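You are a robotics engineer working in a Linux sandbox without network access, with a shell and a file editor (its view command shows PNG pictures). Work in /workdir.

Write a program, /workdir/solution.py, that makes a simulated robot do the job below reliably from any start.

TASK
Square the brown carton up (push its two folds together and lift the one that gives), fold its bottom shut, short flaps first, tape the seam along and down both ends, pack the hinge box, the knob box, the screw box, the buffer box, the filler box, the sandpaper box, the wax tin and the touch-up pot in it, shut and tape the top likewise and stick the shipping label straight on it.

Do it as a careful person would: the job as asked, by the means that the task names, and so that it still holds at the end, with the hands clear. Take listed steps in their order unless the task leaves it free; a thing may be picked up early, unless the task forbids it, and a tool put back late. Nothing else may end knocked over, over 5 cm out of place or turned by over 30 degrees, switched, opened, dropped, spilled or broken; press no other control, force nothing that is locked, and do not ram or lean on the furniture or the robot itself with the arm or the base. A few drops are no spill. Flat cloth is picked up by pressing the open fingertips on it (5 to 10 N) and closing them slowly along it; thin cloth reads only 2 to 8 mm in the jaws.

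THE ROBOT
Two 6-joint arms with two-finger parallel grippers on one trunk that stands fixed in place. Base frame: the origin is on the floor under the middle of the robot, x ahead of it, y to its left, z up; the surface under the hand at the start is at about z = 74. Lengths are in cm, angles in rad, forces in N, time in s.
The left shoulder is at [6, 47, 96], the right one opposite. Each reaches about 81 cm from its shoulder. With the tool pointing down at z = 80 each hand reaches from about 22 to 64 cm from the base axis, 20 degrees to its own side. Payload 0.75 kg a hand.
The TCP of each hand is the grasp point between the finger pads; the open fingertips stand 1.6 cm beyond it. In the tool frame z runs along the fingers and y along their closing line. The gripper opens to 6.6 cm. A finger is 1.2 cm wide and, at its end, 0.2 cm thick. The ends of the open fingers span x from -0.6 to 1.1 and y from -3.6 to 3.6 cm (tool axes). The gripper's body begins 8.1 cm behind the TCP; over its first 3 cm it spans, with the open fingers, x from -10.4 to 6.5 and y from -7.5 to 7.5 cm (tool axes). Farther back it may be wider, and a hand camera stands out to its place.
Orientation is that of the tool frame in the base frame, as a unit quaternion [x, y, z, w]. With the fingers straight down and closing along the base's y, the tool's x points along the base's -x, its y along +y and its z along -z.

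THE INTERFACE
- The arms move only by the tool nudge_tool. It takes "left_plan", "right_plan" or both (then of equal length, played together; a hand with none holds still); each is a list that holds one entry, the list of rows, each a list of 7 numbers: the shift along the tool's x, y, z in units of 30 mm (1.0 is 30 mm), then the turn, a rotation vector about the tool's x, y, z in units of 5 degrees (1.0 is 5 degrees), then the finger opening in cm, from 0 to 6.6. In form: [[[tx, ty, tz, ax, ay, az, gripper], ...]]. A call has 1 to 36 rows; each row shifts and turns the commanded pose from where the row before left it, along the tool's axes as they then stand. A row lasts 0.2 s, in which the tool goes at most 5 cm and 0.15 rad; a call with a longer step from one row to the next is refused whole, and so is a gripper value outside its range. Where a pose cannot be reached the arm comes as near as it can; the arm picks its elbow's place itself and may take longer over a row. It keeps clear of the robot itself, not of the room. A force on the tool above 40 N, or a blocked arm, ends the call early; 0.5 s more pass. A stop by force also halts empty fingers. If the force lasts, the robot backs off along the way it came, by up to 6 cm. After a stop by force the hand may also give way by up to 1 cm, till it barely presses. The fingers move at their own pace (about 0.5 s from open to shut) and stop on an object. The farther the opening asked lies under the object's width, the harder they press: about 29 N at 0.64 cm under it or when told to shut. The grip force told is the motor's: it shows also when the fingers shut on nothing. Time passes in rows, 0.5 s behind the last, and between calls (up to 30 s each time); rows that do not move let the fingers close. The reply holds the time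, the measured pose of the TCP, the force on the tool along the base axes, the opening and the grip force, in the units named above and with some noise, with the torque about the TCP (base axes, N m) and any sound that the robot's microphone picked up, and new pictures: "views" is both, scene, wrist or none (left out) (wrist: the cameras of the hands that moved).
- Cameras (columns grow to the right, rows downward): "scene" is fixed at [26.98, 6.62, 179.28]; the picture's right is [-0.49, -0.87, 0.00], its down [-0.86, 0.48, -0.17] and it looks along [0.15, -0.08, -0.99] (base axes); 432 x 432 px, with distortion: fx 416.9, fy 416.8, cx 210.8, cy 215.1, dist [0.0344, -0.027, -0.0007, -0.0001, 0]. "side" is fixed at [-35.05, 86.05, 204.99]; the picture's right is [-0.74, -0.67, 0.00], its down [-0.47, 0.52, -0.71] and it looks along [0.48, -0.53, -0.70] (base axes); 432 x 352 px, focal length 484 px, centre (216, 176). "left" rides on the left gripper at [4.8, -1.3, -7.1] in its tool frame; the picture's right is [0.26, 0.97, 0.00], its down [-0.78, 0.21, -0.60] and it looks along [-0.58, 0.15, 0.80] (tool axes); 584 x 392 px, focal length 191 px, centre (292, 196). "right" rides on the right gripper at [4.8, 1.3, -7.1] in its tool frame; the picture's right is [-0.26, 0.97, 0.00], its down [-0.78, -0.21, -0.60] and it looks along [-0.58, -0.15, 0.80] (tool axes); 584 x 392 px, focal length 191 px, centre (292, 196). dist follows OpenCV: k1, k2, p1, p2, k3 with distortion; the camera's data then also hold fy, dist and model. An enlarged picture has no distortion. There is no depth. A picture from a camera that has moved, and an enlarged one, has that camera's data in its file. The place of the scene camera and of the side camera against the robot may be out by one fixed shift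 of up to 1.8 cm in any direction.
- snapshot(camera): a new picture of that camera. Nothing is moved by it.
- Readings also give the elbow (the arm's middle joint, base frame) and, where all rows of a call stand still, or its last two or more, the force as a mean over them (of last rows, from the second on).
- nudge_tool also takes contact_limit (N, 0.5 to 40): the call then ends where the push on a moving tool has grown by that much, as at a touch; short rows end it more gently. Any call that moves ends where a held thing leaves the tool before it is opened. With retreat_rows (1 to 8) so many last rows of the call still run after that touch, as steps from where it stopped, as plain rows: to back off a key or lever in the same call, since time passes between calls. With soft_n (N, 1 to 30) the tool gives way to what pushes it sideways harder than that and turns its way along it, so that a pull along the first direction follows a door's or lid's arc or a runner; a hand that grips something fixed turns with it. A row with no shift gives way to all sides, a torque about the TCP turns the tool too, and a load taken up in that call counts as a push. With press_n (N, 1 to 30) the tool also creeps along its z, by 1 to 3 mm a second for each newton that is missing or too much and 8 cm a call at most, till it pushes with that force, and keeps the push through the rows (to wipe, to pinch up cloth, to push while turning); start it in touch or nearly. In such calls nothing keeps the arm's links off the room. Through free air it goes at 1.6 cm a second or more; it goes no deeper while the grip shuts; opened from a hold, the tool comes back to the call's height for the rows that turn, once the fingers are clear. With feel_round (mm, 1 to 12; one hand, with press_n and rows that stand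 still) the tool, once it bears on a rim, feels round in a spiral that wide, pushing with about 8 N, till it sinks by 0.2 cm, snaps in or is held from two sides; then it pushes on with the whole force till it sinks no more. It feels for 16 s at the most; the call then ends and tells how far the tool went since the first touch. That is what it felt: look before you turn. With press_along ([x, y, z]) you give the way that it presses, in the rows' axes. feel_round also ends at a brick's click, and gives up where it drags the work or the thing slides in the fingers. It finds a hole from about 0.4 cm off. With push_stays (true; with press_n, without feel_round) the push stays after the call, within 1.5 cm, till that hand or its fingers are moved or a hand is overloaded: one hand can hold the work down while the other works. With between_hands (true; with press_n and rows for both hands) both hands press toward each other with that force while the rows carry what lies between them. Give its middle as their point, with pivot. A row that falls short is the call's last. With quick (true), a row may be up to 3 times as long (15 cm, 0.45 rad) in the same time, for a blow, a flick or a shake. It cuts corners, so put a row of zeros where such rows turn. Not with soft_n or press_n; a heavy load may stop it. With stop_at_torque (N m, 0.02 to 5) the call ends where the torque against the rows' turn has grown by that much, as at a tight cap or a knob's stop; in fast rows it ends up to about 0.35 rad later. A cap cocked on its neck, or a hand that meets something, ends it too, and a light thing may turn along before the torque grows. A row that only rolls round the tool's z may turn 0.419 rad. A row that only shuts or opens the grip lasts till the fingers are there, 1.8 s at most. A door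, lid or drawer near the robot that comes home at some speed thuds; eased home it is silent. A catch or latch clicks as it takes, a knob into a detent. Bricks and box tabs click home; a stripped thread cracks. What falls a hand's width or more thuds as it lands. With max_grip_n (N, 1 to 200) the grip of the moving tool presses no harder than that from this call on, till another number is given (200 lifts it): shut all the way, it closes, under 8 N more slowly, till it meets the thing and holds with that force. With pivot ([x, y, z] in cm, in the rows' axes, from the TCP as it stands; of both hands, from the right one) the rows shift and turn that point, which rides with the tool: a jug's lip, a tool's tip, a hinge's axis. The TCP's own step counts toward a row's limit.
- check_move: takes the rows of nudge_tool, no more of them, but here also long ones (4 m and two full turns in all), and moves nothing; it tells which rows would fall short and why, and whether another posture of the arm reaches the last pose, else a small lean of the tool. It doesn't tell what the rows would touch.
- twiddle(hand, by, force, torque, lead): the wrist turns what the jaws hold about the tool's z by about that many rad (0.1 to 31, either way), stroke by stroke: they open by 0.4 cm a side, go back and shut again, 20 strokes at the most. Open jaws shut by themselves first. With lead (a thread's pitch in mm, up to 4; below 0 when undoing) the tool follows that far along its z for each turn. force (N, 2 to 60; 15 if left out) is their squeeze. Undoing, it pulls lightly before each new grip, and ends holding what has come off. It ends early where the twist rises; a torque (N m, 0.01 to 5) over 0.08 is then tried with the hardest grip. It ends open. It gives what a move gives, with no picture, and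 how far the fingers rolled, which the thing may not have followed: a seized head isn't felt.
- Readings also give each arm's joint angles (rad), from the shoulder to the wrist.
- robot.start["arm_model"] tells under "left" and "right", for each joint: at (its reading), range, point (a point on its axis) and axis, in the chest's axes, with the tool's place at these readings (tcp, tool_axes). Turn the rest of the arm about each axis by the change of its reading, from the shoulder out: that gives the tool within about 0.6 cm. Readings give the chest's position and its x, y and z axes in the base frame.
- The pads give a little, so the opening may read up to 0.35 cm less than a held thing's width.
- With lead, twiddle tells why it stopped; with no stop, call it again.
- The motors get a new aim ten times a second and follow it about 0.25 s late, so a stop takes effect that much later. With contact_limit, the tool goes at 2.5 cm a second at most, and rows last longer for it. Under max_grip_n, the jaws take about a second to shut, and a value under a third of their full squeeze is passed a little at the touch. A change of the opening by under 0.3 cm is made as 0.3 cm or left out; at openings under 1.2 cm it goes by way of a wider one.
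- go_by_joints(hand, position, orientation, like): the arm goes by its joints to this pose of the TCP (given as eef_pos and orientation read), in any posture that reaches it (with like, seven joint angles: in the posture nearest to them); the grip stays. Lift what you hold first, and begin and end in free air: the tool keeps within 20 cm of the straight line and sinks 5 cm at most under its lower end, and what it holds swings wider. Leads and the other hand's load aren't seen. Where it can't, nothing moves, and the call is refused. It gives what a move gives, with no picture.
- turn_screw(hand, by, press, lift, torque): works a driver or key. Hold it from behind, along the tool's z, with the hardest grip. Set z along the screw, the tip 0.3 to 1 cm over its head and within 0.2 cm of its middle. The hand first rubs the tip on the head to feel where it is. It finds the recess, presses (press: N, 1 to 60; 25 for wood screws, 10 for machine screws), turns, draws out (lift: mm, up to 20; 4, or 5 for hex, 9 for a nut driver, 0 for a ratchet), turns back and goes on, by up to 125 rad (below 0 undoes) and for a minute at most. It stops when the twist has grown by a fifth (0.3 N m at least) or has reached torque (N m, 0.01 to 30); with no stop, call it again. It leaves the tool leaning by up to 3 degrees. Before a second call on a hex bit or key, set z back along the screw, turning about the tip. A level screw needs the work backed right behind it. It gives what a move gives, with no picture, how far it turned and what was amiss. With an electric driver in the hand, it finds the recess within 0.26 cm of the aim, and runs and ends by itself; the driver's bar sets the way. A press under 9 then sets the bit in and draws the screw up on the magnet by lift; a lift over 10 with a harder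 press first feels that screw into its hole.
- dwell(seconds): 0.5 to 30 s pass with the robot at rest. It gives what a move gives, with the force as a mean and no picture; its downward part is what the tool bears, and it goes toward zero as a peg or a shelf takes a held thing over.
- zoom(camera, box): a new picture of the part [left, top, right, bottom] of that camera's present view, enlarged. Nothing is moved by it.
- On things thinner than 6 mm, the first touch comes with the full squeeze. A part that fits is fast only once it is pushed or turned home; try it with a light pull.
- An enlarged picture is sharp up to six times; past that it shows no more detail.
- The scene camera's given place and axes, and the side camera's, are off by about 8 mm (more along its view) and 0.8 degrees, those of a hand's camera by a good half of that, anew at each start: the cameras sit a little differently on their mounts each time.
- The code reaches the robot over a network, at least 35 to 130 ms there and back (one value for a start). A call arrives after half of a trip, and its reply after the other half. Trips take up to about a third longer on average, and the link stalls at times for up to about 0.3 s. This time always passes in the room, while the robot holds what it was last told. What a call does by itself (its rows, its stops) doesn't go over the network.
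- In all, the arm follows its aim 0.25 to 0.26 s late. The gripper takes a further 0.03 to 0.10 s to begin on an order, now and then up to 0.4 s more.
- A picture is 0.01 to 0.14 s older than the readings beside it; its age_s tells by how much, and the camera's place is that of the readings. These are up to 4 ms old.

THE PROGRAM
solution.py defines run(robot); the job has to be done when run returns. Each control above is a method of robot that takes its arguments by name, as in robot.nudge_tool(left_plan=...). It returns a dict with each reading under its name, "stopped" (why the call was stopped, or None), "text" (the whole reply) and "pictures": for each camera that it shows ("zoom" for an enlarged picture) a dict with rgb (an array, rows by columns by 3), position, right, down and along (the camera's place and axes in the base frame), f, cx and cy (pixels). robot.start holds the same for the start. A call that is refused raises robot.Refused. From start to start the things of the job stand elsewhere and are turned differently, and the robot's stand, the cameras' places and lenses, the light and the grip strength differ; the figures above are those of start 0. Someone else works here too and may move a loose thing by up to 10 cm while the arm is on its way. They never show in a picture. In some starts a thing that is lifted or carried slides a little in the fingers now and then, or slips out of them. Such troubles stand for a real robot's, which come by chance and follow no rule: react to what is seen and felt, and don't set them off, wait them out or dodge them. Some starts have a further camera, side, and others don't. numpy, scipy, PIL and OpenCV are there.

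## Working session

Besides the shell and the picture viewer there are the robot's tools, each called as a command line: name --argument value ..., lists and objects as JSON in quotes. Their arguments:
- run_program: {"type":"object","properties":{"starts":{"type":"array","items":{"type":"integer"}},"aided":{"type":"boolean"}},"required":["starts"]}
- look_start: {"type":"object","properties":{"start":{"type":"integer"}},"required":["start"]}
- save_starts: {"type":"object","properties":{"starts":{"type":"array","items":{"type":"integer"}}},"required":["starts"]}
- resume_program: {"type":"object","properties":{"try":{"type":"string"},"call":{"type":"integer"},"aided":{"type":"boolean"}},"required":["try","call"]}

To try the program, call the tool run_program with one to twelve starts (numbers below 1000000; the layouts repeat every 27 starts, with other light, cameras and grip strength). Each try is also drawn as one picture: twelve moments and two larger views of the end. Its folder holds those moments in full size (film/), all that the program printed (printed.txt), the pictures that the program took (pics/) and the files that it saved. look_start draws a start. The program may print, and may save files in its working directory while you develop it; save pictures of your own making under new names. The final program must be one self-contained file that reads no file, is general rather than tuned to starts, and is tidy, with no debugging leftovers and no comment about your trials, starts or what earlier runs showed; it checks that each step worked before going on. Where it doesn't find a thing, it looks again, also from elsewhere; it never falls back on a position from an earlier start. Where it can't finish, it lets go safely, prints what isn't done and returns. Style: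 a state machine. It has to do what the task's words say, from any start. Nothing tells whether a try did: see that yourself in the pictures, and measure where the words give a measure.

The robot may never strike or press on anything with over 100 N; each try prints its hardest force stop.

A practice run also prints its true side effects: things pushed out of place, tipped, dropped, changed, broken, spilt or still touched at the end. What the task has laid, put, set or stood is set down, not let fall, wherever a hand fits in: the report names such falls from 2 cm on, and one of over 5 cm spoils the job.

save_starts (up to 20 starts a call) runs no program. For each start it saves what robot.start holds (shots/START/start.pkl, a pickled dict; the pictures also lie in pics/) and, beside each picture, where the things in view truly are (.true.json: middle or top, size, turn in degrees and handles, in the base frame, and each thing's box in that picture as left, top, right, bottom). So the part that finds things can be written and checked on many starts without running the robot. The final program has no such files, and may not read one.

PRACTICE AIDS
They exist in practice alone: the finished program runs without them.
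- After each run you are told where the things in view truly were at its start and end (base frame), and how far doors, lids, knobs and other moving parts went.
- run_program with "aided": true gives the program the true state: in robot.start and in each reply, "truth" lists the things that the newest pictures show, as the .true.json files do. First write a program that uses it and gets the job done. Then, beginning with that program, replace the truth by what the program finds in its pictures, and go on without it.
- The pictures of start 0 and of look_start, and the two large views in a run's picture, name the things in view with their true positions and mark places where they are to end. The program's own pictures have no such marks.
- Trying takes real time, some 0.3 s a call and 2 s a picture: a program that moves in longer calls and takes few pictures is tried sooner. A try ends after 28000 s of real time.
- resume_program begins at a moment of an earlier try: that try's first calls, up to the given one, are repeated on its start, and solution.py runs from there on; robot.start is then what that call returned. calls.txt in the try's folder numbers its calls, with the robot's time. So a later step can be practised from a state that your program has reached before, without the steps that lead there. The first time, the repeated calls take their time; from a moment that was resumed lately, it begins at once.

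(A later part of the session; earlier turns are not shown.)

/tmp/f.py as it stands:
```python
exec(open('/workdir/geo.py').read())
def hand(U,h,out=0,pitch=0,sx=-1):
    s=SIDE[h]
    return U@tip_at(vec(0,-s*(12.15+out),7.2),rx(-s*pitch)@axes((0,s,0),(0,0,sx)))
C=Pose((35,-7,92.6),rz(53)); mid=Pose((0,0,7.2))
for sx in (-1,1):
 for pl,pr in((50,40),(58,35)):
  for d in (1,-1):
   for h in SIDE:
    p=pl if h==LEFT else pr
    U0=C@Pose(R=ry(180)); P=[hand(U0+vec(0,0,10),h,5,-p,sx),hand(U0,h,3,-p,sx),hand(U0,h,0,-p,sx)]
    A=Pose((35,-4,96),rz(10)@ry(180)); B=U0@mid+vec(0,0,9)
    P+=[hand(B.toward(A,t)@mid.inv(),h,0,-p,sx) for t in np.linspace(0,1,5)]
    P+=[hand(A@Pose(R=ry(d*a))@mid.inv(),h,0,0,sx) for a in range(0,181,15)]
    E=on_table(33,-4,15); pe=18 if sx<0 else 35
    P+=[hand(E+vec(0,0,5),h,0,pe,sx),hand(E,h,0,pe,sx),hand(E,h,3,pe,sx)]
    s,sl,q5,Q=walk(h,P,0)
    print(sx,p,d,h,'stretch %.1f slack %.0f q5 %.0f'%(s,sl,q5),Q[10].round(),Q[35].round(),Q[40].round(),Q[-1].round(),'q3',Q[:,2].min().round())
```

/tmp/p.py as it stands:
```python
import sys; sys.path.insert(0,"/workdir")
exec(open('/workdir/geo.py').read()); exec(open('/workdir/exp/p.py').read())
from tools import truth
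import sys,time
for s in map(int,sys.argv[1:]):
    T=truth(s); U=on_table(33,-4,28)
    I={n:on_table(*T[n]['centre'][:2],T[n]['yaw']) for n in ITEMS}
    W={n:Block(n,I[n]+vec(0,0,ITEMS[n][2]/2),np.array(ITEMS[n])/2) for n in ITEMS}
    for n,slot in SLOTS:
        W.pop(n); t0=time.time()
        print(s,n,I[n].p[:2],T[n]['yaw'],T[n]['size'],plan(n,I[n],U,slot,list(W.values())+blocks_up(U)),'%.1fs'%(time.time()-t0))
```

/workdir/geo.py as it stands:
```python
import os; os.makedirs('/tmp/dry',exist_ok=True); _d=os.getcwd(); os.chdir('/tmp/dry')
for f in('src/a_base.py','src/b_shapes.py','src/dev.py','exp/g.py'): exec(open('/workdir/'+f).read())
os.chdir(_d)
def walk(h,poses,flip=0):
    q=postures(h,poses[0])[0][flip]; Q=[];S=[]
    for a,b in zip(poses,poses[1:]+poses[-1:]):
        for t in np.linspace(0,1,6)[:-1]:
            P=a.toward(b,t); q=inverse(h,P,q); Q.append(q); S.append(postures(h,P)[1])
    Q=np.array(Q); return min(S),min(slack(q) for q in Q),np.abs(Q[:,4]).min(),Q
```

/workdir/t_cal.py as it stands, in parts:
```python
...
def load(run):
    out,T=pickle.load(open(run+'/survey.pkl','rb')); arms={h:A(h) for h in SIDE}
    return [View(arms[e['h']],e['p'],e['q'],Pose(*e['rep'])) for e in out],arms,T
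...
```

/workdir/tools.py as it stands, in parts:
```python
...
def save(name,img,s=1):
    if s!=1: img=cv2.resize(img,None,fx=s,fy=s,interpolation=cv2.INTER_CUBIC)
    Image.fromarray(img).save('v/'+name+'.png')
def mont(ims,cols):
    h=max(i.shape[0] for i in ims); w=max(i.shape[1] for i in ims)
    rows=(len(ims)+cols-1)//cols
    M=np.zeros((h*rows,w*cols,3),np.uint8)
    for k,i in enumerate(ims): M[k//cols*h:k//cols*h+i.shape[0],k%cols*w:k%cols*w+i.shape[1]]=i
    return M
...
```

```bash
cd /workdir && cat exp/g.py && cat exp/p.py
```

```text
HOLD=Pose((-4.6,-1.7,-.7),axes((.78,0,-.625),(.6,0,.8)))
def gun(C,y,z,theta,x=0):
    """roller centre at (x,y,z) of C, handle theta from the vertical toward +y"""
    Rg=rx(-theta)@np.c_[-EZ,-EY,-EX]
    return C@Pose(vec(x,y,z)-Rg@ROLLER,Rg)@HOLD
def endtool(h,t): s=SIDE[h]; return axes((0,s*sind(t),-cosd(t)),(0,-s,0))
def carton(m,guess,side=1):
    if DRY: return guess
    t=m.robot.truth['brown carton']; R=rz(t['yaw']+90); R=R if R[:,0]@guess.R[:,0]>0 else R@rz(180)
    C=Pose(np.r_[(t['centre']+R[:,0]*8.6*side)[:2],guess.p[2]],R)
    say('   carton',C.p,heading(R[:,0])); return C
def truegun(m):
    G=m.arms[RIGHT].pose@HOLD.inv()
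    if DRY: return G
    t=m.robot.truth['red tape gun']; d=unit(np.array(t['centre'])-t['handles'][0])
    z=unit(G.R[:,2]-d*(d@G.R[:,2])); return Pose(t['centre'],axes(z,turn(z,-10.36)@d))
def through(*ws): return {h:[w[h] for w in ws] for h in SIDE}
def shortflaps(m,C,hold=27):
    def short(h,a,off=0,roll=0):
        s=SIDE[h]; t=np.interp(a,[0,70,90,150,170],[65,30,30,10,6])
        return tip_at(flap_pose(C,-s,0,a)@vec(.3+off,0,4.5)+C.R[:,0]*roll,C.R@ry(-8*roll)@endtool(h,t)@rz(s*90*roll))
    def both(angs,**k): return {h:[short(h,a,**k) for a in angs] for h in SIDE}
    for a in m.arms.values(): a.grip=6.4
    m.world=carton_blocks(C)
    m.swing(**{h:postures(h,short(h,0,off=3)+vec(0,0,7))[0][0] for h in SIDE})
    m.move(**both([0],off=3)); m.world=carton_blocks(C,(180,180))[4:]
    m.move(**both([0],off=-.5),speed=1,free=False)
    look(m,C.p,22)
    m.move(**both(range(20,81,10)),speed=1.2,free=False)
    look(m,C.p,22)
    for a in m.arms.values(): a.grip=0
    m.move(**through(*[{h:short(h,80,roll=r) for h in SIDE} for r in np.linspace(0,1,13)]),free=False)
    m.move(**both(range(80,161,10),roll=1),speed=1.5,free=False)
    look(m,C.p,22)
    if not DRY: m.robot.dwell(seconds=hold)
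    m.move(**both(range(160,79,-10),roll=1),speed=1.5)
    m.move(**{h:a.goal+C.R@vec(0,-3*SIDE[h],9) for h,a in m.arms.items()})
def longflaps(m,C,hold=15):
    E={LEFT:1,RIGHT:-1}
    def long(h,b,off=0,r=6.8,y=0,up=0):
        s=SIDE[h]; e=E[h]; lean=np.interp(b,[0,60],[20,0])
        return tip_at(flap_pose(C,0,e,b)@vec(.8+off,0,r)+C.R@vec(0,-s*y,up),C.R@ry(e*lean)@endtool(h,42+b*.1))
    def both(*ks): return {h:[long(h,**k) for k in ks] for h in SIDE}
    m.world=carton_blocks(C,(90,90))
    m.move(**both(dict(b=0,off=2,up=7,y=6),dict(b=0,off=2)))
    m.world=lambda t:carton_blocks(C,(90,90),(90*t,90*t))
    m.move(**both(*[dict(b=b) for b in range(0,91,10)]),speed=1.2,free=False)
    look(m,C.p,22)
    if not DRY: m.robot.dwell(seconds=hold)
    m.world=lambda t:carton_blocks(C,(90,90),(min(90,120-60*t),)*2)
    m.move(**both(*[dict(b=b) for b in range(90,39,-10)]+[dict(b=40,up=5,y=6)]),speed=2)
def backframe(m,guess):
    if DRY: return guess,0
    t=m.robot.truth; c=t['brown carton']; R=rz(c['yaw']+90); R=R if R[:,0]@guess.R[:,0]>0 else R@rz(180)
    w=max([(t[k]['n'],f(t[k]['now'])) for k,f in(('brown carton right wall',float),('brown carton left wall',float),('brown carton back wall',lambda v:180-v)) if k in t])[1]
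    C=Pose(np.r_[(c['centre']+R@vec(17.3*sind(w)-8.65,-17.3*cosd(w),0))[:2],guess.p[2]],R)
    say('   backframe',C.p,heading(R[:,0]),'wall',w); return C,90-w
def endframe(C,h,shear=0):
    """on the hinge of this hand's short flap: y inward, x toward the housing side"""
    s=SIDE[h]
    return C@Pose((8.65,-s*12.15,0),rz(-shear))@Pose((-8.65,0,0),rz(0 if s>0 else 180))
def pusher(E,w,z,x=2.5,lean=10,gap=6.4):
    return E@tip_at((x,w-gap/2,z),ry(-lean)@DOWN)
ARC=[(6*sind(a)-.3*cosd(a),6*cosd(a)+.2*sind(a)) for a in range(0,61,10)]+[(5.3,2),(5.3,1),(5.2,0),(4.8,-1),(4.2,-2),(3.6,-2.5)]
def longpusher(C,h,b,off=0,r=6.3,up=0,y=0):
    e=-SIDE[h]; F=flap_pose(C,0,e,b); t,g=(45,np.interp(b,[0,80],[-28,0])) if h==LEFT else (33,0)
    return tip_at(F@vec(.5+off,0,r)+C.R@vec(0,y,up),turn(F.R[:,0],g)@C.R@rz(0 if e<0 else 180)@ry(-t)@DOWN)
def heard(m,word): return len(re.findall(r'\b'+word+r'\b',' '.join(l for l in m.reply['text'].split('\n') if 'heard' in l)))
def tape(m,C,off=(-.3,-.6,.7)):
    L,R=m.arms.values(); n=[0]
    def g(y,z,th): return gun(C,y+off[1],z+off[2],th,x=off[0])
    def see(y,cam='scene'):
        look(m,C@vec(0,y,0),14,cam)
        if not DRY and m.robot.truth.get('red tape gun',{}).get('n')==m.robot.n: say('    roller',C.inv()@truegun(m)@ROLLER)
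    def go(*way,speed=.8,spin=5):
        m.move(right=[g(*w) for w in way],speed=speed,spin=spin,free=False); n[0]+=1 if DRY else heard(m,'rip')
    def stick(k,y,z,th,nrm,d):
        for more,along in((0,0),(.4,0),(.8,0),(.8,.9),(.8,-.9),(1.3,0)):
            go((y-nrm[0]*(d+more)+nrm[1]*along,z-nrm[1]*(d+more)-nrm[0]*along,th))
            if n[0]>=k: return d+more
        see(y); raise Trouble('cell %d'%k)
    m.world=None
    go((-15.3,-4,-40),speed=2); see(-12)
    d=stick(1,-13.6,-4,-40,(-1,0),.9)
    go((-14,-3,-40),(-14,-.7,-40)); stick(2,-13.6,-.7,-40,(-1,0),d); see(-12)
    go((-14.5,0,-40),(-14.5,3.3,-28),(-10.8,3.3,-15),speed=1.4); d=1.2
    for k in range(9):
        if k==5:
            see(0)
            m.move(left=[L.goal+vec(0,0,5),L.goal+vec(0,0,7)+C.R@vec(3,2,0),longpusher(C,LEFT,90,3,r=3,y=0)]); n[0]+=0 if DRY else heard(m,'rip')
            m.move(left=longpusher(C,LEFT,90,-2.8,r=3,y=0),speed=1,free=False)
        d=stick(3+k,-10.8+2.7*k,1.5,-15+k*k*.47,(0,1),d)
    see(8)
    go((11.5,2.5,25),(15,2.5,50),(14.7,-.7,58),speed=1.4)
    d=stick(12,13.6,-.7,58,(1,0),1.3); see(10)
    go((13.8,-1,58),(13.8,-3.6,58)); d=stick(13,13.6,-3.6,58,(1,0),d); see(10)
    for th in(45,38,30):
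        go((13.6-d,-3.8,th))
        if DRY or heard(m,'snap'): break
    see(10)
    go((16,-4,th),(16,4,20),speed=1.5)
def squeezer(U,h,out=0,swing=0,pitch=0,gap=5):
    s=SIDE[h]; lean=rx(-s*pitch)@rz(swing)
    up=EZ*gap/2*(1 if pitch>=0 else -1)
    return U@tip_at(vec(0,-s*(LONG+out+.5*abs(sind(swing))),6.4)+up-lean@up,lean@axes((0,s,0),EX))
def blocks_up(U,**k): return carton_blocks(U@Pose((0,0,10.1)),**k)
def flip(m,C,E):
    U=C@Pose(R=ry(180)); mid=Pose((0,0,6.5)); L,R=m.arms.values(); out=[-.9]
    def hands(U,out,a=0,b=0): return {LEFT:squeezer(U,LEFT,out,41*a,25*b-12*a),RIGHT:squeezer(U,RIGHT,out,19*a,22*b)}
    def carry(ws,**k):
        m.move(**through(*[hands(U,out[0],a,b) for U,a,b in ws]),free=False,**k)
        if DRY: return
        F=(L.force-R.force)@unit(L.tip-R.tip)/2; out[0]+=np.clip((F-22)/25,-.4,.4); say('    squeeze %.0f out %.2f'%(F,out[0]))
        if F<6: raise Trouble('slip')
    def see():
        look(m,C.p,28)
        if DRY: return
        t=m.robot.truth['brown carton']; say('    wall-tips',t['centre']-(L.tip+R.tip)/2,'%.1f'%np.linalg.norm(t['centre']-(L.tip+R.tip)/2))
    L.grip=R.grip=5; m.world=blocks_up(U)
    m.swing(**{h:postures(h,P+vec(0,0,14))[0][0] for h,P in hands(U,4,1).items()})
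    m.move(**hands(U,1.8,1)); m.settle(LEFT,RIGHT); m.world=None
    carry([(U,1,0)],speed=.8); carry([(U,1,0)],speed=.8); see()
    B=U@mid+vec(0,0,1.8); A=Pose((*E.p[:2],B.p[2]),E.R@ry(180))
    carry([(B@mid.inv(),1,0)],speed=1); see()
    for ts in np.linspace(.1,1,10).reshape(2,-1): carry([(B.toward(A,t)@mid.inv(),1-t,0) for t in ts],speed=1.5,spin=5)
    A=Pose((*E.p[:2],94),A.R); carry([(A@mid.inv(),0,0)],speed=1.5); see()
    for ts in np.arange(10,181,10).reshape(2,-1): carry([(A@Pose(R=ry(a))@mid.inv(),0,0) for a in ts])
    see(); carry([(E+vec(0,0,6.5),0,0)],speed=1.5)
    for ts in np.linspace(1/6,1,6).reshape(2,-1):
        carry([(E+vec(0,0,6.5-4.5*t),0,t) for t in ts],speed=1.5,spin=4); see()
    err=sum(a.pose.p-a.goal.p for a in m.arms.values())/2; E2=E+(-err); say('err',err)
    carry([(E2+vec(0,0,.3),0,1)],speed=.8); see()
    m.move(**hands(E,3,0,1),speed=.8,free=False); m.world=blocks_up(E)
    m.move(**hands(E+vec(0,0,12),7,0,1)); look(m,C.p,28)
ITEMS={'hinge box':(7,4.8,3.6),'knob box':(5,4.8,4),'screw box':(5.8,4,2.8),'buffer box':(5.5,3.8,2.2),'filler box':(7,3.4,2.2),'sandpaper box':(7,4.8,2.5),'wax tin':(5,5,2.6),'touch-up pot':(4.4,4.4,4)}
def hull(opening): return np.vstack([fingers(opening),*BODY.values()])
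def clearance(P,opening,blocks,pts=None):
    pts=P@(hull(opening) if pts is None else pts)
    return min([B.distance(pts).min() for B in blocks])
def ease(h,P):
    (q,_),spare=postures(h,P)
    return min(slack(q),q[4]-12,165-q[2],q[2]-36 if spare>0 else spare*10-36)
def grip_of(name,turn_,pitch):
    """tool in the item's frame (origin: middle of its underside); pitch>0 leans the body to the camera side"""
    H=ITEMS[name][2]; z=max(.6,H-2.3)
    R=rz(turn_)@ry(-pitch)@DOWN
    return Pose((0,0,z+TIP*cosd(pitch)+.3*abs(sind(pitch))),R)+R[:,0]*-.25
def slot_pose(U,slot,pitch,facing,lean,name,miss=0):
    """item frame with x along the camera-away direction"""
    X,Y,Z=slot; L,W,H=ITEMS[name]
    R=ry(-np.sign(X)*lean)@rz(-90*facing)@ry(-miss)
    return U@Pose((X,Y,Z+W/2*sind(lean)+L/2*abs(sind(miss))),R)
def plan(name,I,U,slot,world,hands=SIDE,verbose=False):
    best=None; walls=blocks_up(U); W=ITEMS[name][1]; pts=hull(min(OPEN,W+1.2))
    turns=range(0,360,15) if 'box' not in name else [a+b for a in range(0,360,90 if 'knob' in name else 180) for b in(0,-12,12,-24,24)]
    for h in hands:
        for pitch in range(-40,46,5):
            picks=[]
            for t in turns:
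                P=I@grip_of(name,t,pitch); e=min(ease(h,P),ease(h,P+vec(0,0,6))+3)
                c=e>0 and min(clearance(P+vec(0,0,z),min(OPEN,W+2),world) for z in(0,6))
                if c>.4: picks.append((min(e/8,1)-('box' in name)*abs(wrap(t,90))/20+min(c,1.5),t))
            if not picks: continue
            ps,t=max(picks)
            for facing in(1,-1):
                for miss in(0,-8,8,-14,14):
                    for lean in(15,19,23):
                        P=slot_pose(U,slot,pitch,facing,lean,name,miss)@grip_of(name,0,pitch)
                        e=min(ease(h,P),ease(h,P+vec(0,0,10))+3)
                        if e<=0: continue
                        c=clearance(P,0,walls,pts)
                        s=ps+min(e/8,1)+2*min(c,.8)-abs(miss)/25-abs(pitch)/80-lean/100
                        if not best or s>best[0]: best=(s,h,t,pitch,facing,lean,miss,round(c,1),round(ps,1),round(e))
    return best
SLOTS=[('filler box',(3.5,-7.6,.6)),('buffer box',(-3.5,-8,.6)),('sandpaper box',(3.5,7.6,.6)),('wax tin',(-3.5,8.3,.6)),
       ('hinge box',(3.5,0,.6)),('knob box',(-3.5,-2.6,.6)),('touch-up pot',(-3.5,2.6,.6)),('screw box',(3,0,4.2))]

def raised(h,q,H):
    _,w,P=chain(h,q); d=w-shoulder(h); z=max(d[2],H-96); r=np.hypot(*d[:2])
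    return np.clip(inverse(h,P+(np.r_[d[:2]*min(1,np.sqrt(56**2-z*z)/r),z]-d),q),JOINT_LOW+5,JOINT_HIGH-5)
def travel(m,h,P,H=120,free=True):
    a=m.arms[h]; q0=a.aim+a.offsets; q1=postures(h,P)[0][0]; way=[q0,raised(h,q0,H),raised(h,q1,H),q1]; path=[]
    for u,v in zip(way,way[1:]):
        n=int(np.max(np.abs(u-v)/vec(4,4,5,7,7,8)))+1; path+=list(np.linspace(u,v,n+1)[1:])
    m.trace({h:path},free=free)
PARK={h:Pose((30,-36*SIDE[h],108),rz(50*SIDE[h])@DOWN) for h in SIDE}
def upright(m,guess):
    if DRY: return guess
    t=m.robot.truth['brown carton']; R=rz(t['yaw']+90); R=R if R[:,0]@guess.R[:,0]>0 else R@rz(180)
    U=Pose(np.r_[(t['centre']-R[:,0]*8.6)[:2],74],R); say('   U',U.p,heading(R[:,0])); return U
def pack(m,U,T,slots=SLOTS):
    I={n:on_table(*T[n]['centre'][:2],T[n]['yaw']) for n,_ in slots}
    W={n:Block(n,I[n]+vec(0,0,ITEMS[n][2]/2),np.array(ITEMS[n])/2) for n in I}
    for n,slot in slots:
        W.pop(n); m.world=list(W.values())+blocks_up(U); w=ITEMS[n][1]
        pl=plan(n,I[n],U,slot,m.world); say(n,pl); _,h,t,pitch,facing,lean,miss=pl[:7]; a=m.arms[h]
        o=RIGHT if h==LEFT else LEFT
        if m.arms[o].goal.gap(PARK[o])[0]>3: travel(m,o,PARK[o])
        P=I[n]@grip_of(n,t,pitch); a.grip=min(OPEN,w+2.2)
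        travel(m,h,P+vec(0,0,6)); m.settle(h)
        if not DRY: m.robot.snapshot(camera=h)
        m.move(**{h:P},speed=1.5); m.settle(h,tries=1); m.jaws(**{h:0},rows=4)
        m.move(**{h:P+vec(0,0,6)},speed=1.5,free=False)
        S=slot_pose(U,slot,pitch,facing,lean,n,miss)@grip_of(n,0,pitch)
        top=Pose(U@vec(0,slot[1]*.3,23),S.R); axis=np.cross(EZ,shoulder(h)-top.p)
        while ease(h,top)<4: top=Pose(top.p,turn(axis,4)@top.R)
        travel(m,h,top,free=False)
        m.move(**{h:S+vec(0,0,9-slot[2])},speed=2,free=False); m.settle(h)
        m.move(**{h:S+vec(0,0,.3)},speed=1.2,free=False)
        m.jaws(**{h:min(OPEN,w+1.2)})
        m.move(**{h:[S+vec(0,0,9-slot[2]),top]},speed=2,free=False)
        if not DRY:
            m.robot.snapshot(camera=h); U=upright(m,U)
            t=m.robot.truth[n]; say('   placed',n,U.inv()@t['centre'],wrap(t['yaw']-heading(U.R[:,0])-90,180),t['tilt'])
    return U
```

```bash
cd /workdir && ls exp && for f in e1 e3 e17 e20 e21; do echo "#### $f"; cat exp/$f.py; done
```

```text
e1.py
e10.py
e11.py
e12.py
e13.py
e14.py
e15.py
e16.py
e17.py
e18.py
e19.py
e2.py
e20.py
e21.py
e22.py
e23.py
e24.py
e25.py
e26.py
e27.py
e28.py
e29.py
e3.py
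e30.py
e31.py
e32.py
e33.py
e4.py
e4b.py
e5.py
e6.py
e7.py
e7b.py
e8.py
e9.py
g.py
p.py
#### e1
def run(robot):
    m,L,R=begin(robot,2)
    K=on_table(41,-3.5,0); c=K@vec(0,-6,8)
    RL=K.R@rx(-28)@DOWN; RR=K.R@rx(15)@DOWN
    L.grip=R.grip=0
    A=K@vec(2,12,.3); B=K@vec(0,-12,.3); C=K@vec(0,-29,.4)
    m.move(left=tip_at(A+vec(0,1.2,12),RL),right=tip_at(C+vec(0,-1.5,12),RR),speed=4)
    m.move(left=tip_at(A+vec(0,1.2,3),RL),right=tip_at(C+vec(0,-1.5,3),RR))
    m.settle(LEFT,RIGHT)
    m.move(left=tip_at(A+vec(0,1.2,0),RL),right=tip_at(C+vec(0,-1.5,0),RR),speed=1)
    look(m,c,32)
    m.move(left=tip_at(A+vec(0,0,0),RL),right=tip_at(C+vec(0,.6,0),RR),speed=.5)
    look(m,c,32)
    def arc(a,r=16.4): return tip_at(B+K.R@vec(0,-r*cosd(a),r*sind(a)),K.R@rx(15+a*.45)@DOWN)
    for a0,a1 in((0,15),(15,45),(45,70)):
        m.move(right=[arc(a) for a in np.arange(a0+3,a1+1,3)],speed=1.5)
        look(m,c,32)
#### e3
def run(robot):
    m,L,R=begin(robot,2,'016_start2',41)
    K=on_table(40.9,-10.2,-1); c=K@vec(0,0,8)
    B=K@vec(0,-12,.3)
    RL=K.R@rx(-40)@DOWN
    P=K@vec(2,12.3,0)
    def fork(a,r=17.,back=0):
        C=B+K.R@vec(0,-r*cosd(a),r*sind(a)); Rr=K.R@rx(np.interp(a,[45,90,150],[55,30,10]))@DOWN
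        return Pose(C,Rr).ahead(-back+np.interp(a,[45,90,150],[.3,.6,-.3]))
    R.grip=3
    m.move(left=[tip_at(P+vec(0,3,3),RL),tip_at(P+vec(0,1,2),RL),tip_at(P+vec(0,1,-.3),RL)],right=[R.goal+vec(0,-12,0),fork(45,back=8),fork(45,back=3)])
    m.move(left=tip_at(P+vec(0,0,-.3),RL),right=fork(45),speed=1)
    look(m,c,32)
    m.move(right=[fork(a) for a in np.arange(45,91,5)],speed=1.5)
    look(m,c,32)
    m.move(left=[L.goal+vec(0,4,6),L.goal+vec(-5,20,20)])
    look(m,c,32)
    m.move(right=[fork(a) for a in np.arange(90,151,5)],speed=1.5)
    look(m,c,32)
    m.move(right=[fork(a) for a in np.arange(150,89,-5)]+[fork(90,back=4)],speed=1.5)
    look(m,c,32)
    series(m,['left wall'],[2,10])
#### e17
def run(robot):
    m,L,R=begin(robot,2,'025_start2',56)
    W=Pose((36,-10,92.6),rz(45)); c=W.p
    S=Pose((41-5.05,-15.6,90.7-8.65),rz(-1)@ry(-90))
    pinch=Pose((8.65,1,7.4),endtool(LEFT,35))
    bent=flap_pose(Pose(),0,1,-12)@flap_pose(Pose(),0,1,0).inv()@pinch; pinch=Pose(pinch.p,bent.R)
    mid=Pose((0,0,-5.05))
    m.world=carton_blocks(S)
    L.grip=4
    m.move(right=[R.goal+vec(0,-10,5),Pose((35,-42,100),DOWN)])
    m.swing(left=postures(LEFT,(S@pinch).ahead(-8)+vec(0,0,6))[0][0])
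    m.move(left=S@pinch+vec(-4,2,0.3)); m.settle(LEFT)
    m.move(left=S@pinch,speed=1.5)
    m.jaws(left=0,rows=4); m.world=None
    look(m,c,28)
    A=S@mid+vec(0,0,10); B=W@mid+vec(0,0,5)
    def at(M): return M@mid.inv()@bent
    m.move(left=at(A),speed=1.5,free=False)
    look(m,c,28)
    m.move(left=[at(A.toward(B,t)) for t in np.linspace(.1,1,10)],speed=2,spin=5,free=False)
    look(m,c,28)
    m.move(left=W@bent,speed=1,free=False)
    look(m,c,28)
    m.move(left=W@pinch,speed=1,free=False); m.jaws(left=3)
    m.move(left=L.goal.ahead(-6))
    look(m,c,28); carton(m,W)
#### e20
def run(robot):
    m,L,R=begin(robot,2,'044_start2',69)
    C=Pose((34.2,-8.6,92.6),rz(44)); c=C.p
    look(m,c,24); C,sh=backframe(m,C)
    E=endframe(C,RIGHT,sh); E0=endframe(C,RIGHT)
    R.grip=6.4; m.world=carton_blocks(C)
    m.move(right=[pusher(E,-3,14)+vec(0,0,2),pusher(E,-2.5,6)])
    m.world=[b for b in carton_blocks(C) if 'flap short' not in b.name]
    P=[pusher(E.toward(E0,min(1,k/6)),w,z) for k,(w,z) in enumerate(ARC)]
    for part in (P[:4],P[4:7],P[7:10],P[10:]):
        m.move(right=part,speed=1,free=False); look(m,c,20)
    m.jaws(right=0,rows=5); look(m,c,20)
    C,sh=backframe(m,C)
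    m.jaws(left=3); E=endframe(C,LEFT)
    m.move(left=L.goal.ahead(-6)); L.grip=6.4
    m.swing(left=postures(LEFT,pusher(E,-3,14))[0][0]); m.move(left=pusher(E,-2.5,6))
    look(m,c,20)
    P=[pusher(E,w,z) for w,z in ARC]
    for part in (P[:4],P[4:10],P[10:]):
        m.move(left=part,speed=1,free=False); look(m,c,20)
    m.jaws(left=0,rows=5); look(m,c,20)
#### e21
def run(robot):
    m,L,R=begin(robot,2,'048_start2',94)
    C=Pose((33.1,-8.9,92.6),rz(50)); W=Pose((35.3,-8,92.6),rz(55)); c=W.p
    m.strict=False
    m.jaws(left=4); E=endframe(C,LEFT)
    m.move(left=pusher(E,2.4,-4.3,gap=4,lean=15),speed=1,free=False); look(m,c,20)
    m.jaws(left=0,rows=5); look(m,c,20)
    grips={h:C.inv()@a.goal for h,a in m.arms.items()}
    m.move(**{h:W@g+vec(0,0,.8) for h,g in grips.items()},speed=1,free=False); look(m,c,20)
    m.move(**{h:W@g for h,g in grips.items()},speed=1,free=False); look(m,c,20)
    m.strict=False
    m.jaws(left=5,right=5); m.strict=True
    m.move(**{h:[a.goal+vec(0,0,4),a.goal+W.R@vec(0,-3*SIDE[h],15)] for h,a in m.arms.items()},speed=2,free=False)
    look(m,c,24); C=carton(m,W); L.grip=R.grip=6.4
    m.world=carton_blocks(C,(90,90))
    m.swing(**{h:postures(h,longpusher(C,h,0,3,up=5,y=-9*SIDE[h]))[0][0] for h in SIDE})
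    m.move(**{h:longpusher(C,h,0,1.5) for h in SIDE}); m.world=None
    for bs in((0,15,30,45),(60,75,90,95)):
        m.move(**{h:[longpusher(C,h,b) for b in bs] for h in SIDE},speed=1.2,free=False); look(m,c,22)
    if not DRY: m.robot.dwell(seconds=10)
    m.move(**{h:[longpusher(C,h,b) for b in (75,60,45)]+[longpusher(C,h,40,1,up=5,y=-7*SIDE[h])] for h in SIDE},speed=2,free=False)
    look(m,c,22); C=carton(m,W)
    G=Pose((44.9,-46.1,76.9),rz(10)); R.grip=5; L.grip=6.6
    m.world=carton_blocks(C,(90,90),(49,49))
    g=G@Pose((-4.1,-1.7,-.55),DOWN@rz(180))
    def hold(z,y=7): return C@tip_at((0,y,z),endtool(LEFT,35))
    m.swing(left=postures(LEFT,hold(11))[0][0],right=postures(RIGHT,g+vec(0,0,16))[0][0])
    m.move(right=g+vec(0,0,5),left=hold(8))
    m.world=carton_blocks(C,(90,90),(90,90))
    m.move(right=g,left=hold(-1.2),speed=1,free=False)
    m.jaws(right=0,rows=5)
    m.move(right=[g+vec(-4,-1,12),g+vec(-4,-1,24)],speed=1.2,free=False); R.held=HOLD.inv()@GUN
    m.swing(right=postures(RIGHT,gun(C,-18,-3,-25))[0][0],free=False); m.settle(RIGHT)
    look(m,c+C.R@vec(0,-12,3),22); C=carton(m,C); say(C.inv()@truegun(m)@ROLLER)
```

```bash
cd /workdir && for f in e22 e23 e24 e25 e26 e27 e28 e29 e30 e31 e32 e33; do echo "#### $f"; cat exp/$f.py; done
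```

```text
#### e22
def run(robot):
    m,L,R=begin(robot,2,'050_start2',126)
    C=Pose((34.85,-7.04,92.6),rz(54)); c=C.p
    def g(y,z,th): return gun(C,y-.6,z+.7,th,x=-.3)
    def see(y,cam='scene'):
        look(m,C@vec(0,y,0),13,cam)
        if not DRY and m.robot.truth['red tape gun']['n']==m.robot.n: say('    roller',C.inv()@truegun(m)@ROLLER)
    def go(*way,speed=.7,spin=5):
        m.move(right=[g(*w) for w in way],speed=speed,spin=spin,free=False); return DRY or m.reply['text'].count('rip')-m.reply['text'].count('grip')
    def dab(y,z,th,n,d0=1.2):
        for d in d0+np.arange(4)*.5:
            r=go((y-n[0]*d,z-n[1]*d,th)); see(y)
            if r: return d
    m.world=None
    m.move(left=L.goal+vec(0,0,-.6),right=g(-15.5,-3.7,-40),spin=4,free=False)
    dab(-13.6,-3.7,-40,(-1,0))
    go((-14,-3,-40),(-14,0,-40))
    dab(-13.6,0,-40,(-1,0))
    go((-14.5,0,-40),(-14.5,3.5,-28),(-10.3,3.5,-15),speed=1.2); see(-10)
    d=dab(-10.3,1.5,-15,(0,1),.8)
    go((-6,1.5-d,-12),(2.5,1.5-d,-5),speed=1); see(0)
    m.move(left=[L.goal+vec(0,0,5)+C.R@vec(0,3,0),longpusher(C,LEFT,90,3,r=3,y=0)])
    m.move(left=longpusher(C,LEFT,90,-2.8,r=3,y=-2),speed=1,free=False)
    go((6,1.5-d,5),(11,1.3-d,15),speed=1); see(8)
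    go((11.5,2.5,25),(15,2.5,50),(15,-1.5,58),speed=1.2); see(10)
    dab(13.6,-1.5,58,(1,0),1.5)
    go((13.5,-1.5,58),(13.5,-4.7,58))
    d=dab(13.6,-4.7,58,(1,0),1.5)
    go((12.3,-4.7,35)); see(10)
#### e23
def run(robot):
    m,L,R=begin(robot,2,'052_start2',142)
    C=Pose((34.95,-6.95,92.6),rz(54)); c=C.p
    def g(y,z,th): return gun(C,y-.3,z+.7,th,x=-.3)
    def see(y,cam='scene'):
        look(m,C@vec(0,y,0),15,cam)
        if not DRY and m.robot.truth['red tape gun']['n']==m.robot.n: say('    roller',C.inv()@truegun(m)@ROLLER)
    m.world=None
    m.move(left=[L.goal+vec(0,0,5)+C.R@vec(0,3,0),longpusher(C,LEFT,90,3,r=2,y=3)]); see(0)
    m.move(left=longpusher(C,LEFT,90,-1.5,r=2,y=0),speed=1,free=False)
    for way in([(7,.6,20),(11,.6,35)],[(13,.8,45)],[(13.4,.3,50),(12.6,-1.5,52)],[(12,-4.5,52)],[(12,-4.5,40)],[(12,-4.5,30)],[(12,-4.5,20)],[(16,-4.5,20)]):
        m.move(right=[g(*w) for w in way],speed=.6,spin=4,free=False); see(8)
    m.move(right=[g(17,6,20),g(-5,12,0)],left=L.goal+C.R@vec(4,0,8),free=False); see(0); see(8,'side')
    m.move(left=C@Pose((2,24,8),axes((0,-1,-.3),(0,0,1)))); look(m,cam='left')
#### e24
def run(robot):
    m,L,R=begin(robot,2,'050_start2',126)
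    C=Pose((34.85,-7.04,92.6),rz(54)); c=C.p
    m.move(left=L.goal+vec(0,0,-.6),free=False)
    tape(m,C)
    G=Pose((44.9,-46.1,76.9),rz(10))
    g=G@Pose((-4.1,-1.7,-.55),DOWN@rz(180))
    m.world=carton_blocks(C,(90,90),(90,90))
    m.move(left=[L.goal+vec(0,0,5),L.goal+vec(-5,12,12)],right=[gun(C,0,5,0),gun(C,-16,5,-10)],free=False)
    m.swing(right=postures(RIGHT,g+vec(-4,-1,20))[0][0],free=False); m.world=None; R.held=None
    look(m,G.p+vec(0,0,8),22)
    m.move(right=[g+vec(0,0,11.5),g+vec(-2.2,0,8),g+vec(-3.7,0,4),g+vec(-4,0,0)],speed=1,free=False)
    look(m,G.p+vec(0,0,8),22)
    m.jaws(right=5); m.move(right=R.goal+vec(0,0,15))
    look(m,G.p+vec(0,0,8),22); look(m,c,22); carton(m,C)
#### e25
def run(robot):
    m,L,R=begin(robot,2,'057_start2',168)
    flip(m,Pose((35.08,-7.03,92.6),rz(53)),on_table(34,-6,28))
#### e26
def run(robot):
    m,L,R=begin(robot,2,'057_start2',168)
    import json,glob
    T={t['name']:t for f in glob.glob('/workdir/shots/2/pics/*.true.json') for t in json.load(open(f))['things']}
    U=on_table(33,-5,8)
    flip(m,Pose((35.08,-7.03,92.6),rz(53)),U); U=upright(m,U)
    U=pack(m,U,T)
#### e27
def run(robot):
    m,L,R=begin(robot,2,'065_start2',257)
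    import json,glob
    T={t['name']:t for f in glob.glob('/workdir/shots/2/pics/*.true.json') for t in json.load(open(f))['things']}
    T['hinge box']=dict(centre=[36.6,16.4,75.8],yaw=-84)
    U=on_table(32.32,-.6,4)
    U=pack(m,U,T,[SLOTS[k] for k in (6,4,5,7)])
    travel(m,LEFT,PARK[LEFT]); look(m,U.p+vec(0,0,10),24)
    C=U+vec(0,0,10.2); c=C.p; E={h:endframe(C,h) for h in SIDE}
    L.grip=R.grip=6.4; m.world=carton_blocks(C)
    m.swing(**{h:postures(h,pusher(E[h],-3,15,lean=15))[0][0] for h in SIDE})
    m.move(**{h:pusher(E[h],-2.5,6,lean=15) for h in SIDE})
    m.world=[b for b in carton_blocks(C) if 'flap short' not in b.name]
    A=ARC[:-2]+[(4.3,-2.5),(3.6,-4)]
    for part in (A[:7],A[7:]):
        m.move(**{h:[pusher(E[h],w,z,lean=15) for w,z in part] for h in SIDE},speed=1,free=False); look(m,c,20)
    m.move(**{h:pusher(E[h],2.6,-4.3,lean=15,gap=4.5) for h in SIDE if setattr(m.arms[h],'grip',4.5) is None},speed=1,free=False)
    m.jaws(left=0,right=0,rows=5); look(m,c,20,'side');look(m,c,20)
    W=Pose((35.3,-8,C.p[2]),rz(55)); m.world=None
    grips={h:C.inv()@a.goal for h,a in m.arms.items()}
    m.move(**through(*[{h:C.toward(W,t)@g for h,g in grips.items()} for t in np.linspace(.1,1,10)]),speed=1,spin=3,free=False); look(m,c,20)
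    if not DRY: m.robot.dwell(seconds=15)
    m.strict=False; m.jaws(left=5,right=5); m.strict=True
    m.move(**{h:[a.goal+vec(0,0,4),a.goal+W.R@vec(0,-3*SIDE[h],15)] for h,a in m.arms.items()},speed=2,free=False)
    look(m,c,24); series(m,['left top flap','right top flap'],[2,5])
#### e28
def run(robot):
    m,L,R=begin(robot,2,'066_start2',329)
    W=Pose((35.0,-7.4,84.2),rz(53)); c=W.p
    look(m,c,24); C=carton(m,W,-1); L.grip=R.grip=6.4
    m.world=carton_blocks(C,(90,90))
    m.swing(**{h:postures(h,longpusher(C,h,0,3,up=5,y=-9*SIDE[h]))[0][0] for h in SIDE})
    m.move(**{h:longpusher(C,h,0,1.5) for h in SIDE}); m.world=None
    for bs in((0,15,30,45),(60,75,90,95)):
        m.move(**{h:[longpusher(C,h,b) for b in bs] for h in SIDE},speed=1.2,free=False); look(m,c,22)
    if not DRY: m.robot.dwell(seconds=10)
    m.move(**{h:[longpusher(C,h,b) for b in (75,60,45)]+[longpusher(C,h,40,1,up=5,y=-7*SIDE[h])] for h in SIDE},speed=2,free=False)
    look(m,c,22); C=carton(m,W,-1)
    G=Pose((44.9,-46.1,76.9),rz(10)); R.grip=5; L.grip=6.6
    look(m,G.p,22)
    if not DRY:
        t=m.robot.truth['red tape gun']; say(t); G=Pose(t['centre'],rz(t['yaw']))
    m.world=carton_blocks(C,(90,90),(49,49))
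    g=G@Pose((-4.1,-1.7,-.55),DOWN@rz(180))
    def hold(z,y=7): return C@tip_at((0,y,z),endtool(LEFT,35))
    m.swing(left=postures(LEFT,hold(11))[0][0],right=postures(RIGHT,g+vec(0,0,16))[0][0])
    m.move(right=g+vec(0,0,5),left=hold(8))
    m.world=carton_blocks(C,(90,90),(90,90))
    m.move(right=g,left=hold(-1.8),speed=1,free=False)
    m.jaws(right=0,rows=5)
    m.move(right=[g+vec(-4,-1,12),g+vec(-4,-1,18)],speed=1.2,free=False); R.held=HOLD.inv()@GUN
    m.swing(right=postures(RIGHT,gun(C,-18,0,-25))[0][0],free=False); m.settle(RIGHT)
    look(m,c+C.R@vec(0,-12,3),22); C=carton(m,C,-1); say(C.inv()@truegun(m)@ROLLER)
    if DRY: tape(m,C)
#### e29
def run(robot):
    m,L,R=begin(robot,2,'067_start2',340)
    C=Pose((35.12,-7.47,84.2),rz(53)); c=C.p
    G=Pose((42.1,-45.1,76.9),rz(10)); R.grip=5; L.grip=6.6
    m.world=carton_blocks(C,(90,90),(49,49))
    g=G@Pose((-4.1,-1.7,-.55),DOWN@rz(180))
    def hold(z,y=7): return C@tip_at((0,y,z),endtool(LEFT,35))
    m.swing(left=postures(LEFT,hold(11))[0][0],right=postures(RIGHT,g+vec(0,0,16))[0][0])
    m.move(right=g+vec(0,0,5),left=hold(8))
    m.world=carton_blocks(C,(90,90),(90,90))
    m.move(right=g,left=hold(-1.8),speed=1,free=False)
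    m.jaws(right=0,rows=5)
    m.move(right=[g+vec(-4,-1,12),g+vec(-4,-1,18)],speed=1.2,free=False); R.held=HOLD.inv()@GUN
    m.swing(right=postures(RIGHT,gun(C,-18,0,-25))[0][0],free=False); m.settle(RIGHT)
    look(m,c+C.R@vec(0,-12,3),22); C=carton(m,C,-1)
    tape(m,C)
#### e30
def run(robot):
    m,L,R=begin(robot,2,'068_start2',382)
    C=Pose((35.22,-7.57,84.2),rz(53)); c=C.p
    G=Pose((44.9,-46.1,76.9),rz(10))
    g=G@Pose((-4.1,-1.7,-.55),DOWN@rz(180))
    m.world=carton_blocks(C,(90,90),(90,90))
    m.move(left=[L.goal+vec(0,0,5),L.goal+vec(-5,16,14)],right=[gun(C,0,5,0),gun(C,-16,7,-10)],free=False)
    m.swing(right=postures(RIGHT,g+vec(-4,-1,20))[0][0],free=False); m.world=None; R.held=None
    m.move(right=[g+vec(0,0,11.5),g+vec(0,0,6),g+vec(0,0,0)],speed=1,free=False)
    look(m,G.p+vec(0,0,8),22)
    m.jaws(right=5); m.move(right=R.goal+vec(0,0,15))
    look(m,G.p+vec(0,0,8),22); look(m,c,22); carton(m,C,-1)
    B=Pose((65.5,-28,81.5),rz(0))
    look(m,B.p,10); look(m,B.p,10,'side')
    R.grip=4
    def T(p): return axes((cosd(p),0,-sind(p)),-EY)
    m.world=carton_blocks(C,(90,90),(90,90))
    travel(m,RIGHT,tip_at(B@vec(-9,0,9),T(40))); m.settle(RIGHT)
    if not DRY: m.robot.snapshot(camera=RIGHT)
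    m.move(right=tip_at(B@vec(-8,0,1),T(25))); m.settle(RIGHT)
    if not DRY: m.robot.snapshot(camera=RIGHT); say(m.robot.truth['shipping label'],m.robot.truth.get('label feeder'))
#### e31
def run(robot):
    m,L,R=begin(robot,2,'069_start2',401)
    C=Pose((35.22,-7.57,84.2),rz(53)); c=C.p
    B=Pose((65.5,-28,81.5),rz(0)); D=20
    def T(p): return ry(p)@axes(EX,EY)
    def pinch(p,back=0,z=0): return B@tip_at(vec(-5.7+1.5,0,z)-back*rz(D)[:,0],rz(D)@T(p))
    def see(P,h=14):
        look(m,P,h)
        if not DRY: t=m.robot.truth['shipping label']; say('   label',t['centre'],t['yaw'],t['tilt'],t['foot_top_z'],t['n'])
    m.world=carton_blocks(C,(90,90),(90,90))+[Block('feeder',B+vec(2.6,0,-3.75),(5.9,6,3.75))]
    R.grip=2.5
    m.move(right=R.goal+vec(-3,-3,12))
    m.swing(right=postures(RIGHT,pinch(15,3.5,10))[0][1]); say(R.q)
    m.move(right=pinch(15,3.5)); m.settle(RIGHT)
    m.move(right=pinch(15),speed=1); see(B.p)
    m.jaws(right=0,rows=4); see(B.p)
    m.move(right=pinch(15,0,1.5),speed=.6,free=False); see(B.p)
    m.move(right=pinch(10,1,5),speed=1,free=False); see(B.p)
    m.move(right=pinch(10,4,12),speed=1.5,free=False); see(B.p+vec(-4,0,8))
    if not DRY: m.robot.snapshot(camera=RIGHT)
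    Q=C@Pose((3.8,0,.3),rz(-90))
    def lay(p,z): return Q@tip_at(vec(-5.7+1.5,0,z),rz(D)@T(p))
    m.move(right=[lay(15,12)],speed=2,free=False); m.settle(RIGHT); see(c+vec(0,0,6),18)
    if not DRY: m.robot.snapshot(camera=RIGHT)
    if DRY: m.move(right=lay(25,0))
#### e32
def run(robot):
    m,L,R=begin(robot,2,'070_start2',420)
    C=Pose((35.22,-7.57,84.2),rz(53)); c=C.p
    D=20
    def T(p): return ry(p)@axes(EX,EY)
    def see(P=c,h=13):
        look(m,P,h)
        if not DRY: t=m.robot.truth['shipping label']; say('   label',C.inv()@t['centre'],t['yaw'],t['tilt'],t['foot_top_z'],t['n'])
    m.world=carton_blocks(C,(90,90),(90,90))
    Q=C@Pose((3.8,0,.3),rz(-90))
    def lay(p,z,x=0): return Q@tip_at(vec(-5.7+1.5+x,0,z),rz(D)@T(p))
    m.move(right=[lay(15,6,1.2),lay(15,4.3,1.2)],speed=1.2,free=False); see()
    m.move(right=[lay(17,3,.55),lay(21,1.5,.1),lay(25,.4,0)],speed=.6,spin=3,free=False); see()
    m.move(right=[lay(21,1.5,.1),lay(17,3,.55)],speed=.6,spin=3,free=False); see()
    m.move(right=[lay(21,1.5,.1),lay(25,.5,0)],speed=.6,spin=3,free=False); see()
    R.grip=1.4; m.strict=False
    m.move(right=[lay(25,1.1,0)]*3,free=False); see()
    m.move(right=[lay(25,1.1,-2)],speed=.5,free=False); see()
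    m.move(right=[lay(25,2.5,-6),lay(25,10,-8)],speed=1.5,free=False); see()
#### e33
def stance(x,y,z,head,pitch,roll=0): return tip_at((x,y,z),rz(head)@ry(-pitch)@DOWN@rz(roll))
SURVEY=[(stance(31,15,103,-30,-5),stance(31,-15,103,30,-5)),
        (stance(34,32,106,5,0),stance(36,-42,102,-10,0)),
        (stance(47,28,106,-70,35,-45),stance(48,-36,104,80,35,50)),
        (stance(55,17,99,-10,18),stance(58,-26,99,10,18)),
        (stance(44,13,95,25,8),stance(44,-14,95,-25,8)),
        (stance(30,14,92,-15,50),stance(30,-14,92,15,50)),
        (stance(24,20,112,25,30,40),stance(24,-20,112,-25,30,-40)),
        (stance(38,11,110,-75,30),stance(38,-11,110,75,30))]
def run(robot):
    CAL[2]=(np.zeros(6),np.zeros(6))
    m,L,R=begin(robot,2); out=[]
    m.world=[Block('rack',Pose((48,45,84.5)),(10,17,10.5))]
    for a,b in SURVEY:
        m.swing(left=postures(LEFT,a)[0][0],right=postures(RIGHT,b)[0][0],views='wrist')
        if not DRY:
            for h in SIDE: out.append(dict(h=h,q=m.arms[h].joints,rep=(m.arms[h].reported.p,m.arms[h].reported.R),p=m.reply['pictures'][h],way=m.arms[h].way))
    pickle.dump((out,m.robot.truth),open('survey.pkl','wb'))
```

View /workdir/start0/pics/000_scene.png

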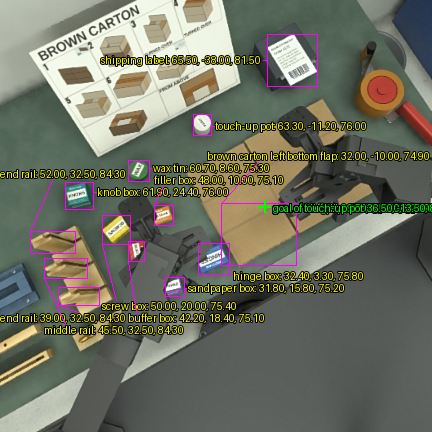

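```bash
cd /workdir && cat > /tmp/s.py <<'E'
import pickle,sys
sys.path.insert(0,'/workdir')
from tools import *
out,T=pickle.load(open('runs/072_start%s/survey.pkl'%sys.argv[1],'rb'))
save('a',mont([cv2.resize(e['p']['rgb'],None,fx=.75,fy=.75,interpolation=cv2.INTER_AREA) for e in out],4))
for k,v in T.items(): print(k,{a:b for a,b in v.items() if a not in('name','box','n')})
E
python3 /tmp/s.py 17
```

```text
brown carton {'centre': [38.6, -13.6, 74.2], 'size': [24.0, 10.1, 0.4], 'yaw': -91.0, 'tilt': 0, 'foot_top_z': [74.0, 74.3]}
hinge box {'centre': [41.4, 4.9, 75.8], 'size': [7.0, 4.8, 3.6], 'yaw': 141.0, 'tilt': 0, 'foot_top_z': [74.0, 77.6]}
brown carton inside {'top': [34.2, -13.5, 82.8], 'size': [22.8, 15.8], 'yaw': -91.0}
knob box {'centre': [34.0, 20.0, 76.0], 'size': [5.0, 4.8, 4.0], 'yaw': 112.0, 'tilt': 0, 'foot_top_z': [74.0, 78.0]}
screw box {'centre': [59.9, 10.5, 75.4], 'size': [5.8, 4.0, 2.8], 'yaw': 141.0, 'tilt': 0, 'foot_top_z': [74.0, 76.8]}
buffer box {'centre': [63.6, -7.7, 75.1], 'size': [5.5, 3.8, 2.2], 'yaw': -90.0, 'tilt': 0, 'foot_top_z': [74.0, 76.2]}
filler box {'centre': [58.9, -24.7, 75.1], 'size': [7.0, 3.4, 2.2], 'yaw': -16.0, 'tilt': 0, 'foot_top_z': [74.0, 76.2]}
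sandpaper box {'centre': [42.6, 22.3, 75.2], 'size': [7.0, 4.8, 2.5], 'yaw': 98.0, 'tilt': 0, 'foot_top_z': [74.0, 76.5]}
wax tin {'centre': [51.0, 4.1, 75.3], 'size': [5.0, 5.0, 2.6], 'yaw': -122.0, 'tilt': 0, 'foot_top_z': [74.0, 76.6]}
touch-up pot {'centre': [32.3, 5.7, 76.0], 'size': [4.4, 4.4, 4.0], 'yaw': -158.0, 'tilt': 0, 'foot_top_z': [74.0, 78.0]}
shipping label {'centre': [75.3, -38.0, 81.5], 'size': [7.6, 11.4, 0.0], 'yaw': -70.0, 'tilt': 0, 'foot_top_z': [81.4, 81.6]}
end rail {'centre': [52.0, 32.5, 84.3], 'size': [4.0, 1.9, 19.0], 'yaw': -90.0, 'tilt': 0, 'foot_top_z': [74.8, 93.8]}
brown carton left bottom flap {'centre': [29.7, -9.9, 74.9], 'handles': [[26.2, -12.6, 75.0]], 'moves': 'turns', 'axis': [-0.02, -1.0, 0.03], 'pivot': [34.0, -10.0, 74.9], 'now': 0.0, 'shut_open': [90.0, 0.0]}
brown carton left wall {'centre': [38.7, -10.1, 74.9], 'moves': 'turns', 'axis': [-1.0, 0.02, 0.0], 'pivot': [38.5, -18.6, 75.0], 'now': 2.0, 'shut_open': [90.0, 0.0]}
middle rail {'centre': [45.5, 32.5, 84.3], 'size': [4.0, 1.9, 19.0], 'yaw': -90.0, 'tilt': 0, 'foot_top_z': [74.8, 93.8]}
pin hinge {'centre': [30.5, 29.7, 76.0], 'size': [4.4, 1.2, 2.7], 'yaw': -90.0, 'tilt': 0, 'foot_top_z': [74.7, 77.4]}
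brown carton front bottom flap {'centre': [29.3, -13.4, 74.2], 'handles': [[25.9, -9.4, 74.2]], 'moves': 'turns', 'axis': [0.02, 1.0, 0.0], 'pivot': [33.6, -13.5, 74.2], 'now': 0.0, 'shut_open': [90.0, 0.0]}
brown carton back wall {'centre': [38.2, -30.6, 75.2], 'moves': 'turns', 'axis': [-1.0, 0.02, 0.0], 'pivot': [38.0, -42.6, 75.0], 'now': 178.0, 'shut_open': [90.0, 0.0]}
brown carton back top flap {'centre': [47.6, -30.8, 75.2], 'handles': [[51.1, -30.9, 75.2]], 'moves': 'turns', 'axis': [0.02, 1.0, 0.0], 'pivot': [43.3, -30.7, 75.2], 'now': 0.0, 'shut_open': [90.0, 0.0]}
red tape gun {'centre': [51.7, -49.2, 76.9], 'size': [30.7, 12.5, 5.8], 'yaw': 10.0, 'tilt': 0, 'foot_top_z': [74.0, 79.8], 'handles': [[42.8, -52.5, 76.9]]}
brown carton front top flap {'centre': [48.0, -13.9, 74.2], 'handles': [[51.5, -13.9, 74.2]], 'moves': 'turns', 'axis': [-0.02, -1.0, 0.0], 'pivot': [43.7, -13.8, 74.2], 'now': 0.0, 'shut_open': [90.0, 0.0]}
brown carton left top flap {'centre': [47.7, -10.3, 74.9], 'handles': [[51.2, -10.4, 74.9]], 'moves': 'turns', 'axis': [0.02, 1.0, -0.03], 'pivot': [43.4, -10.2, 74.9], 'now': 0.0, 'shut_open': [90.0, 0.0]}
```

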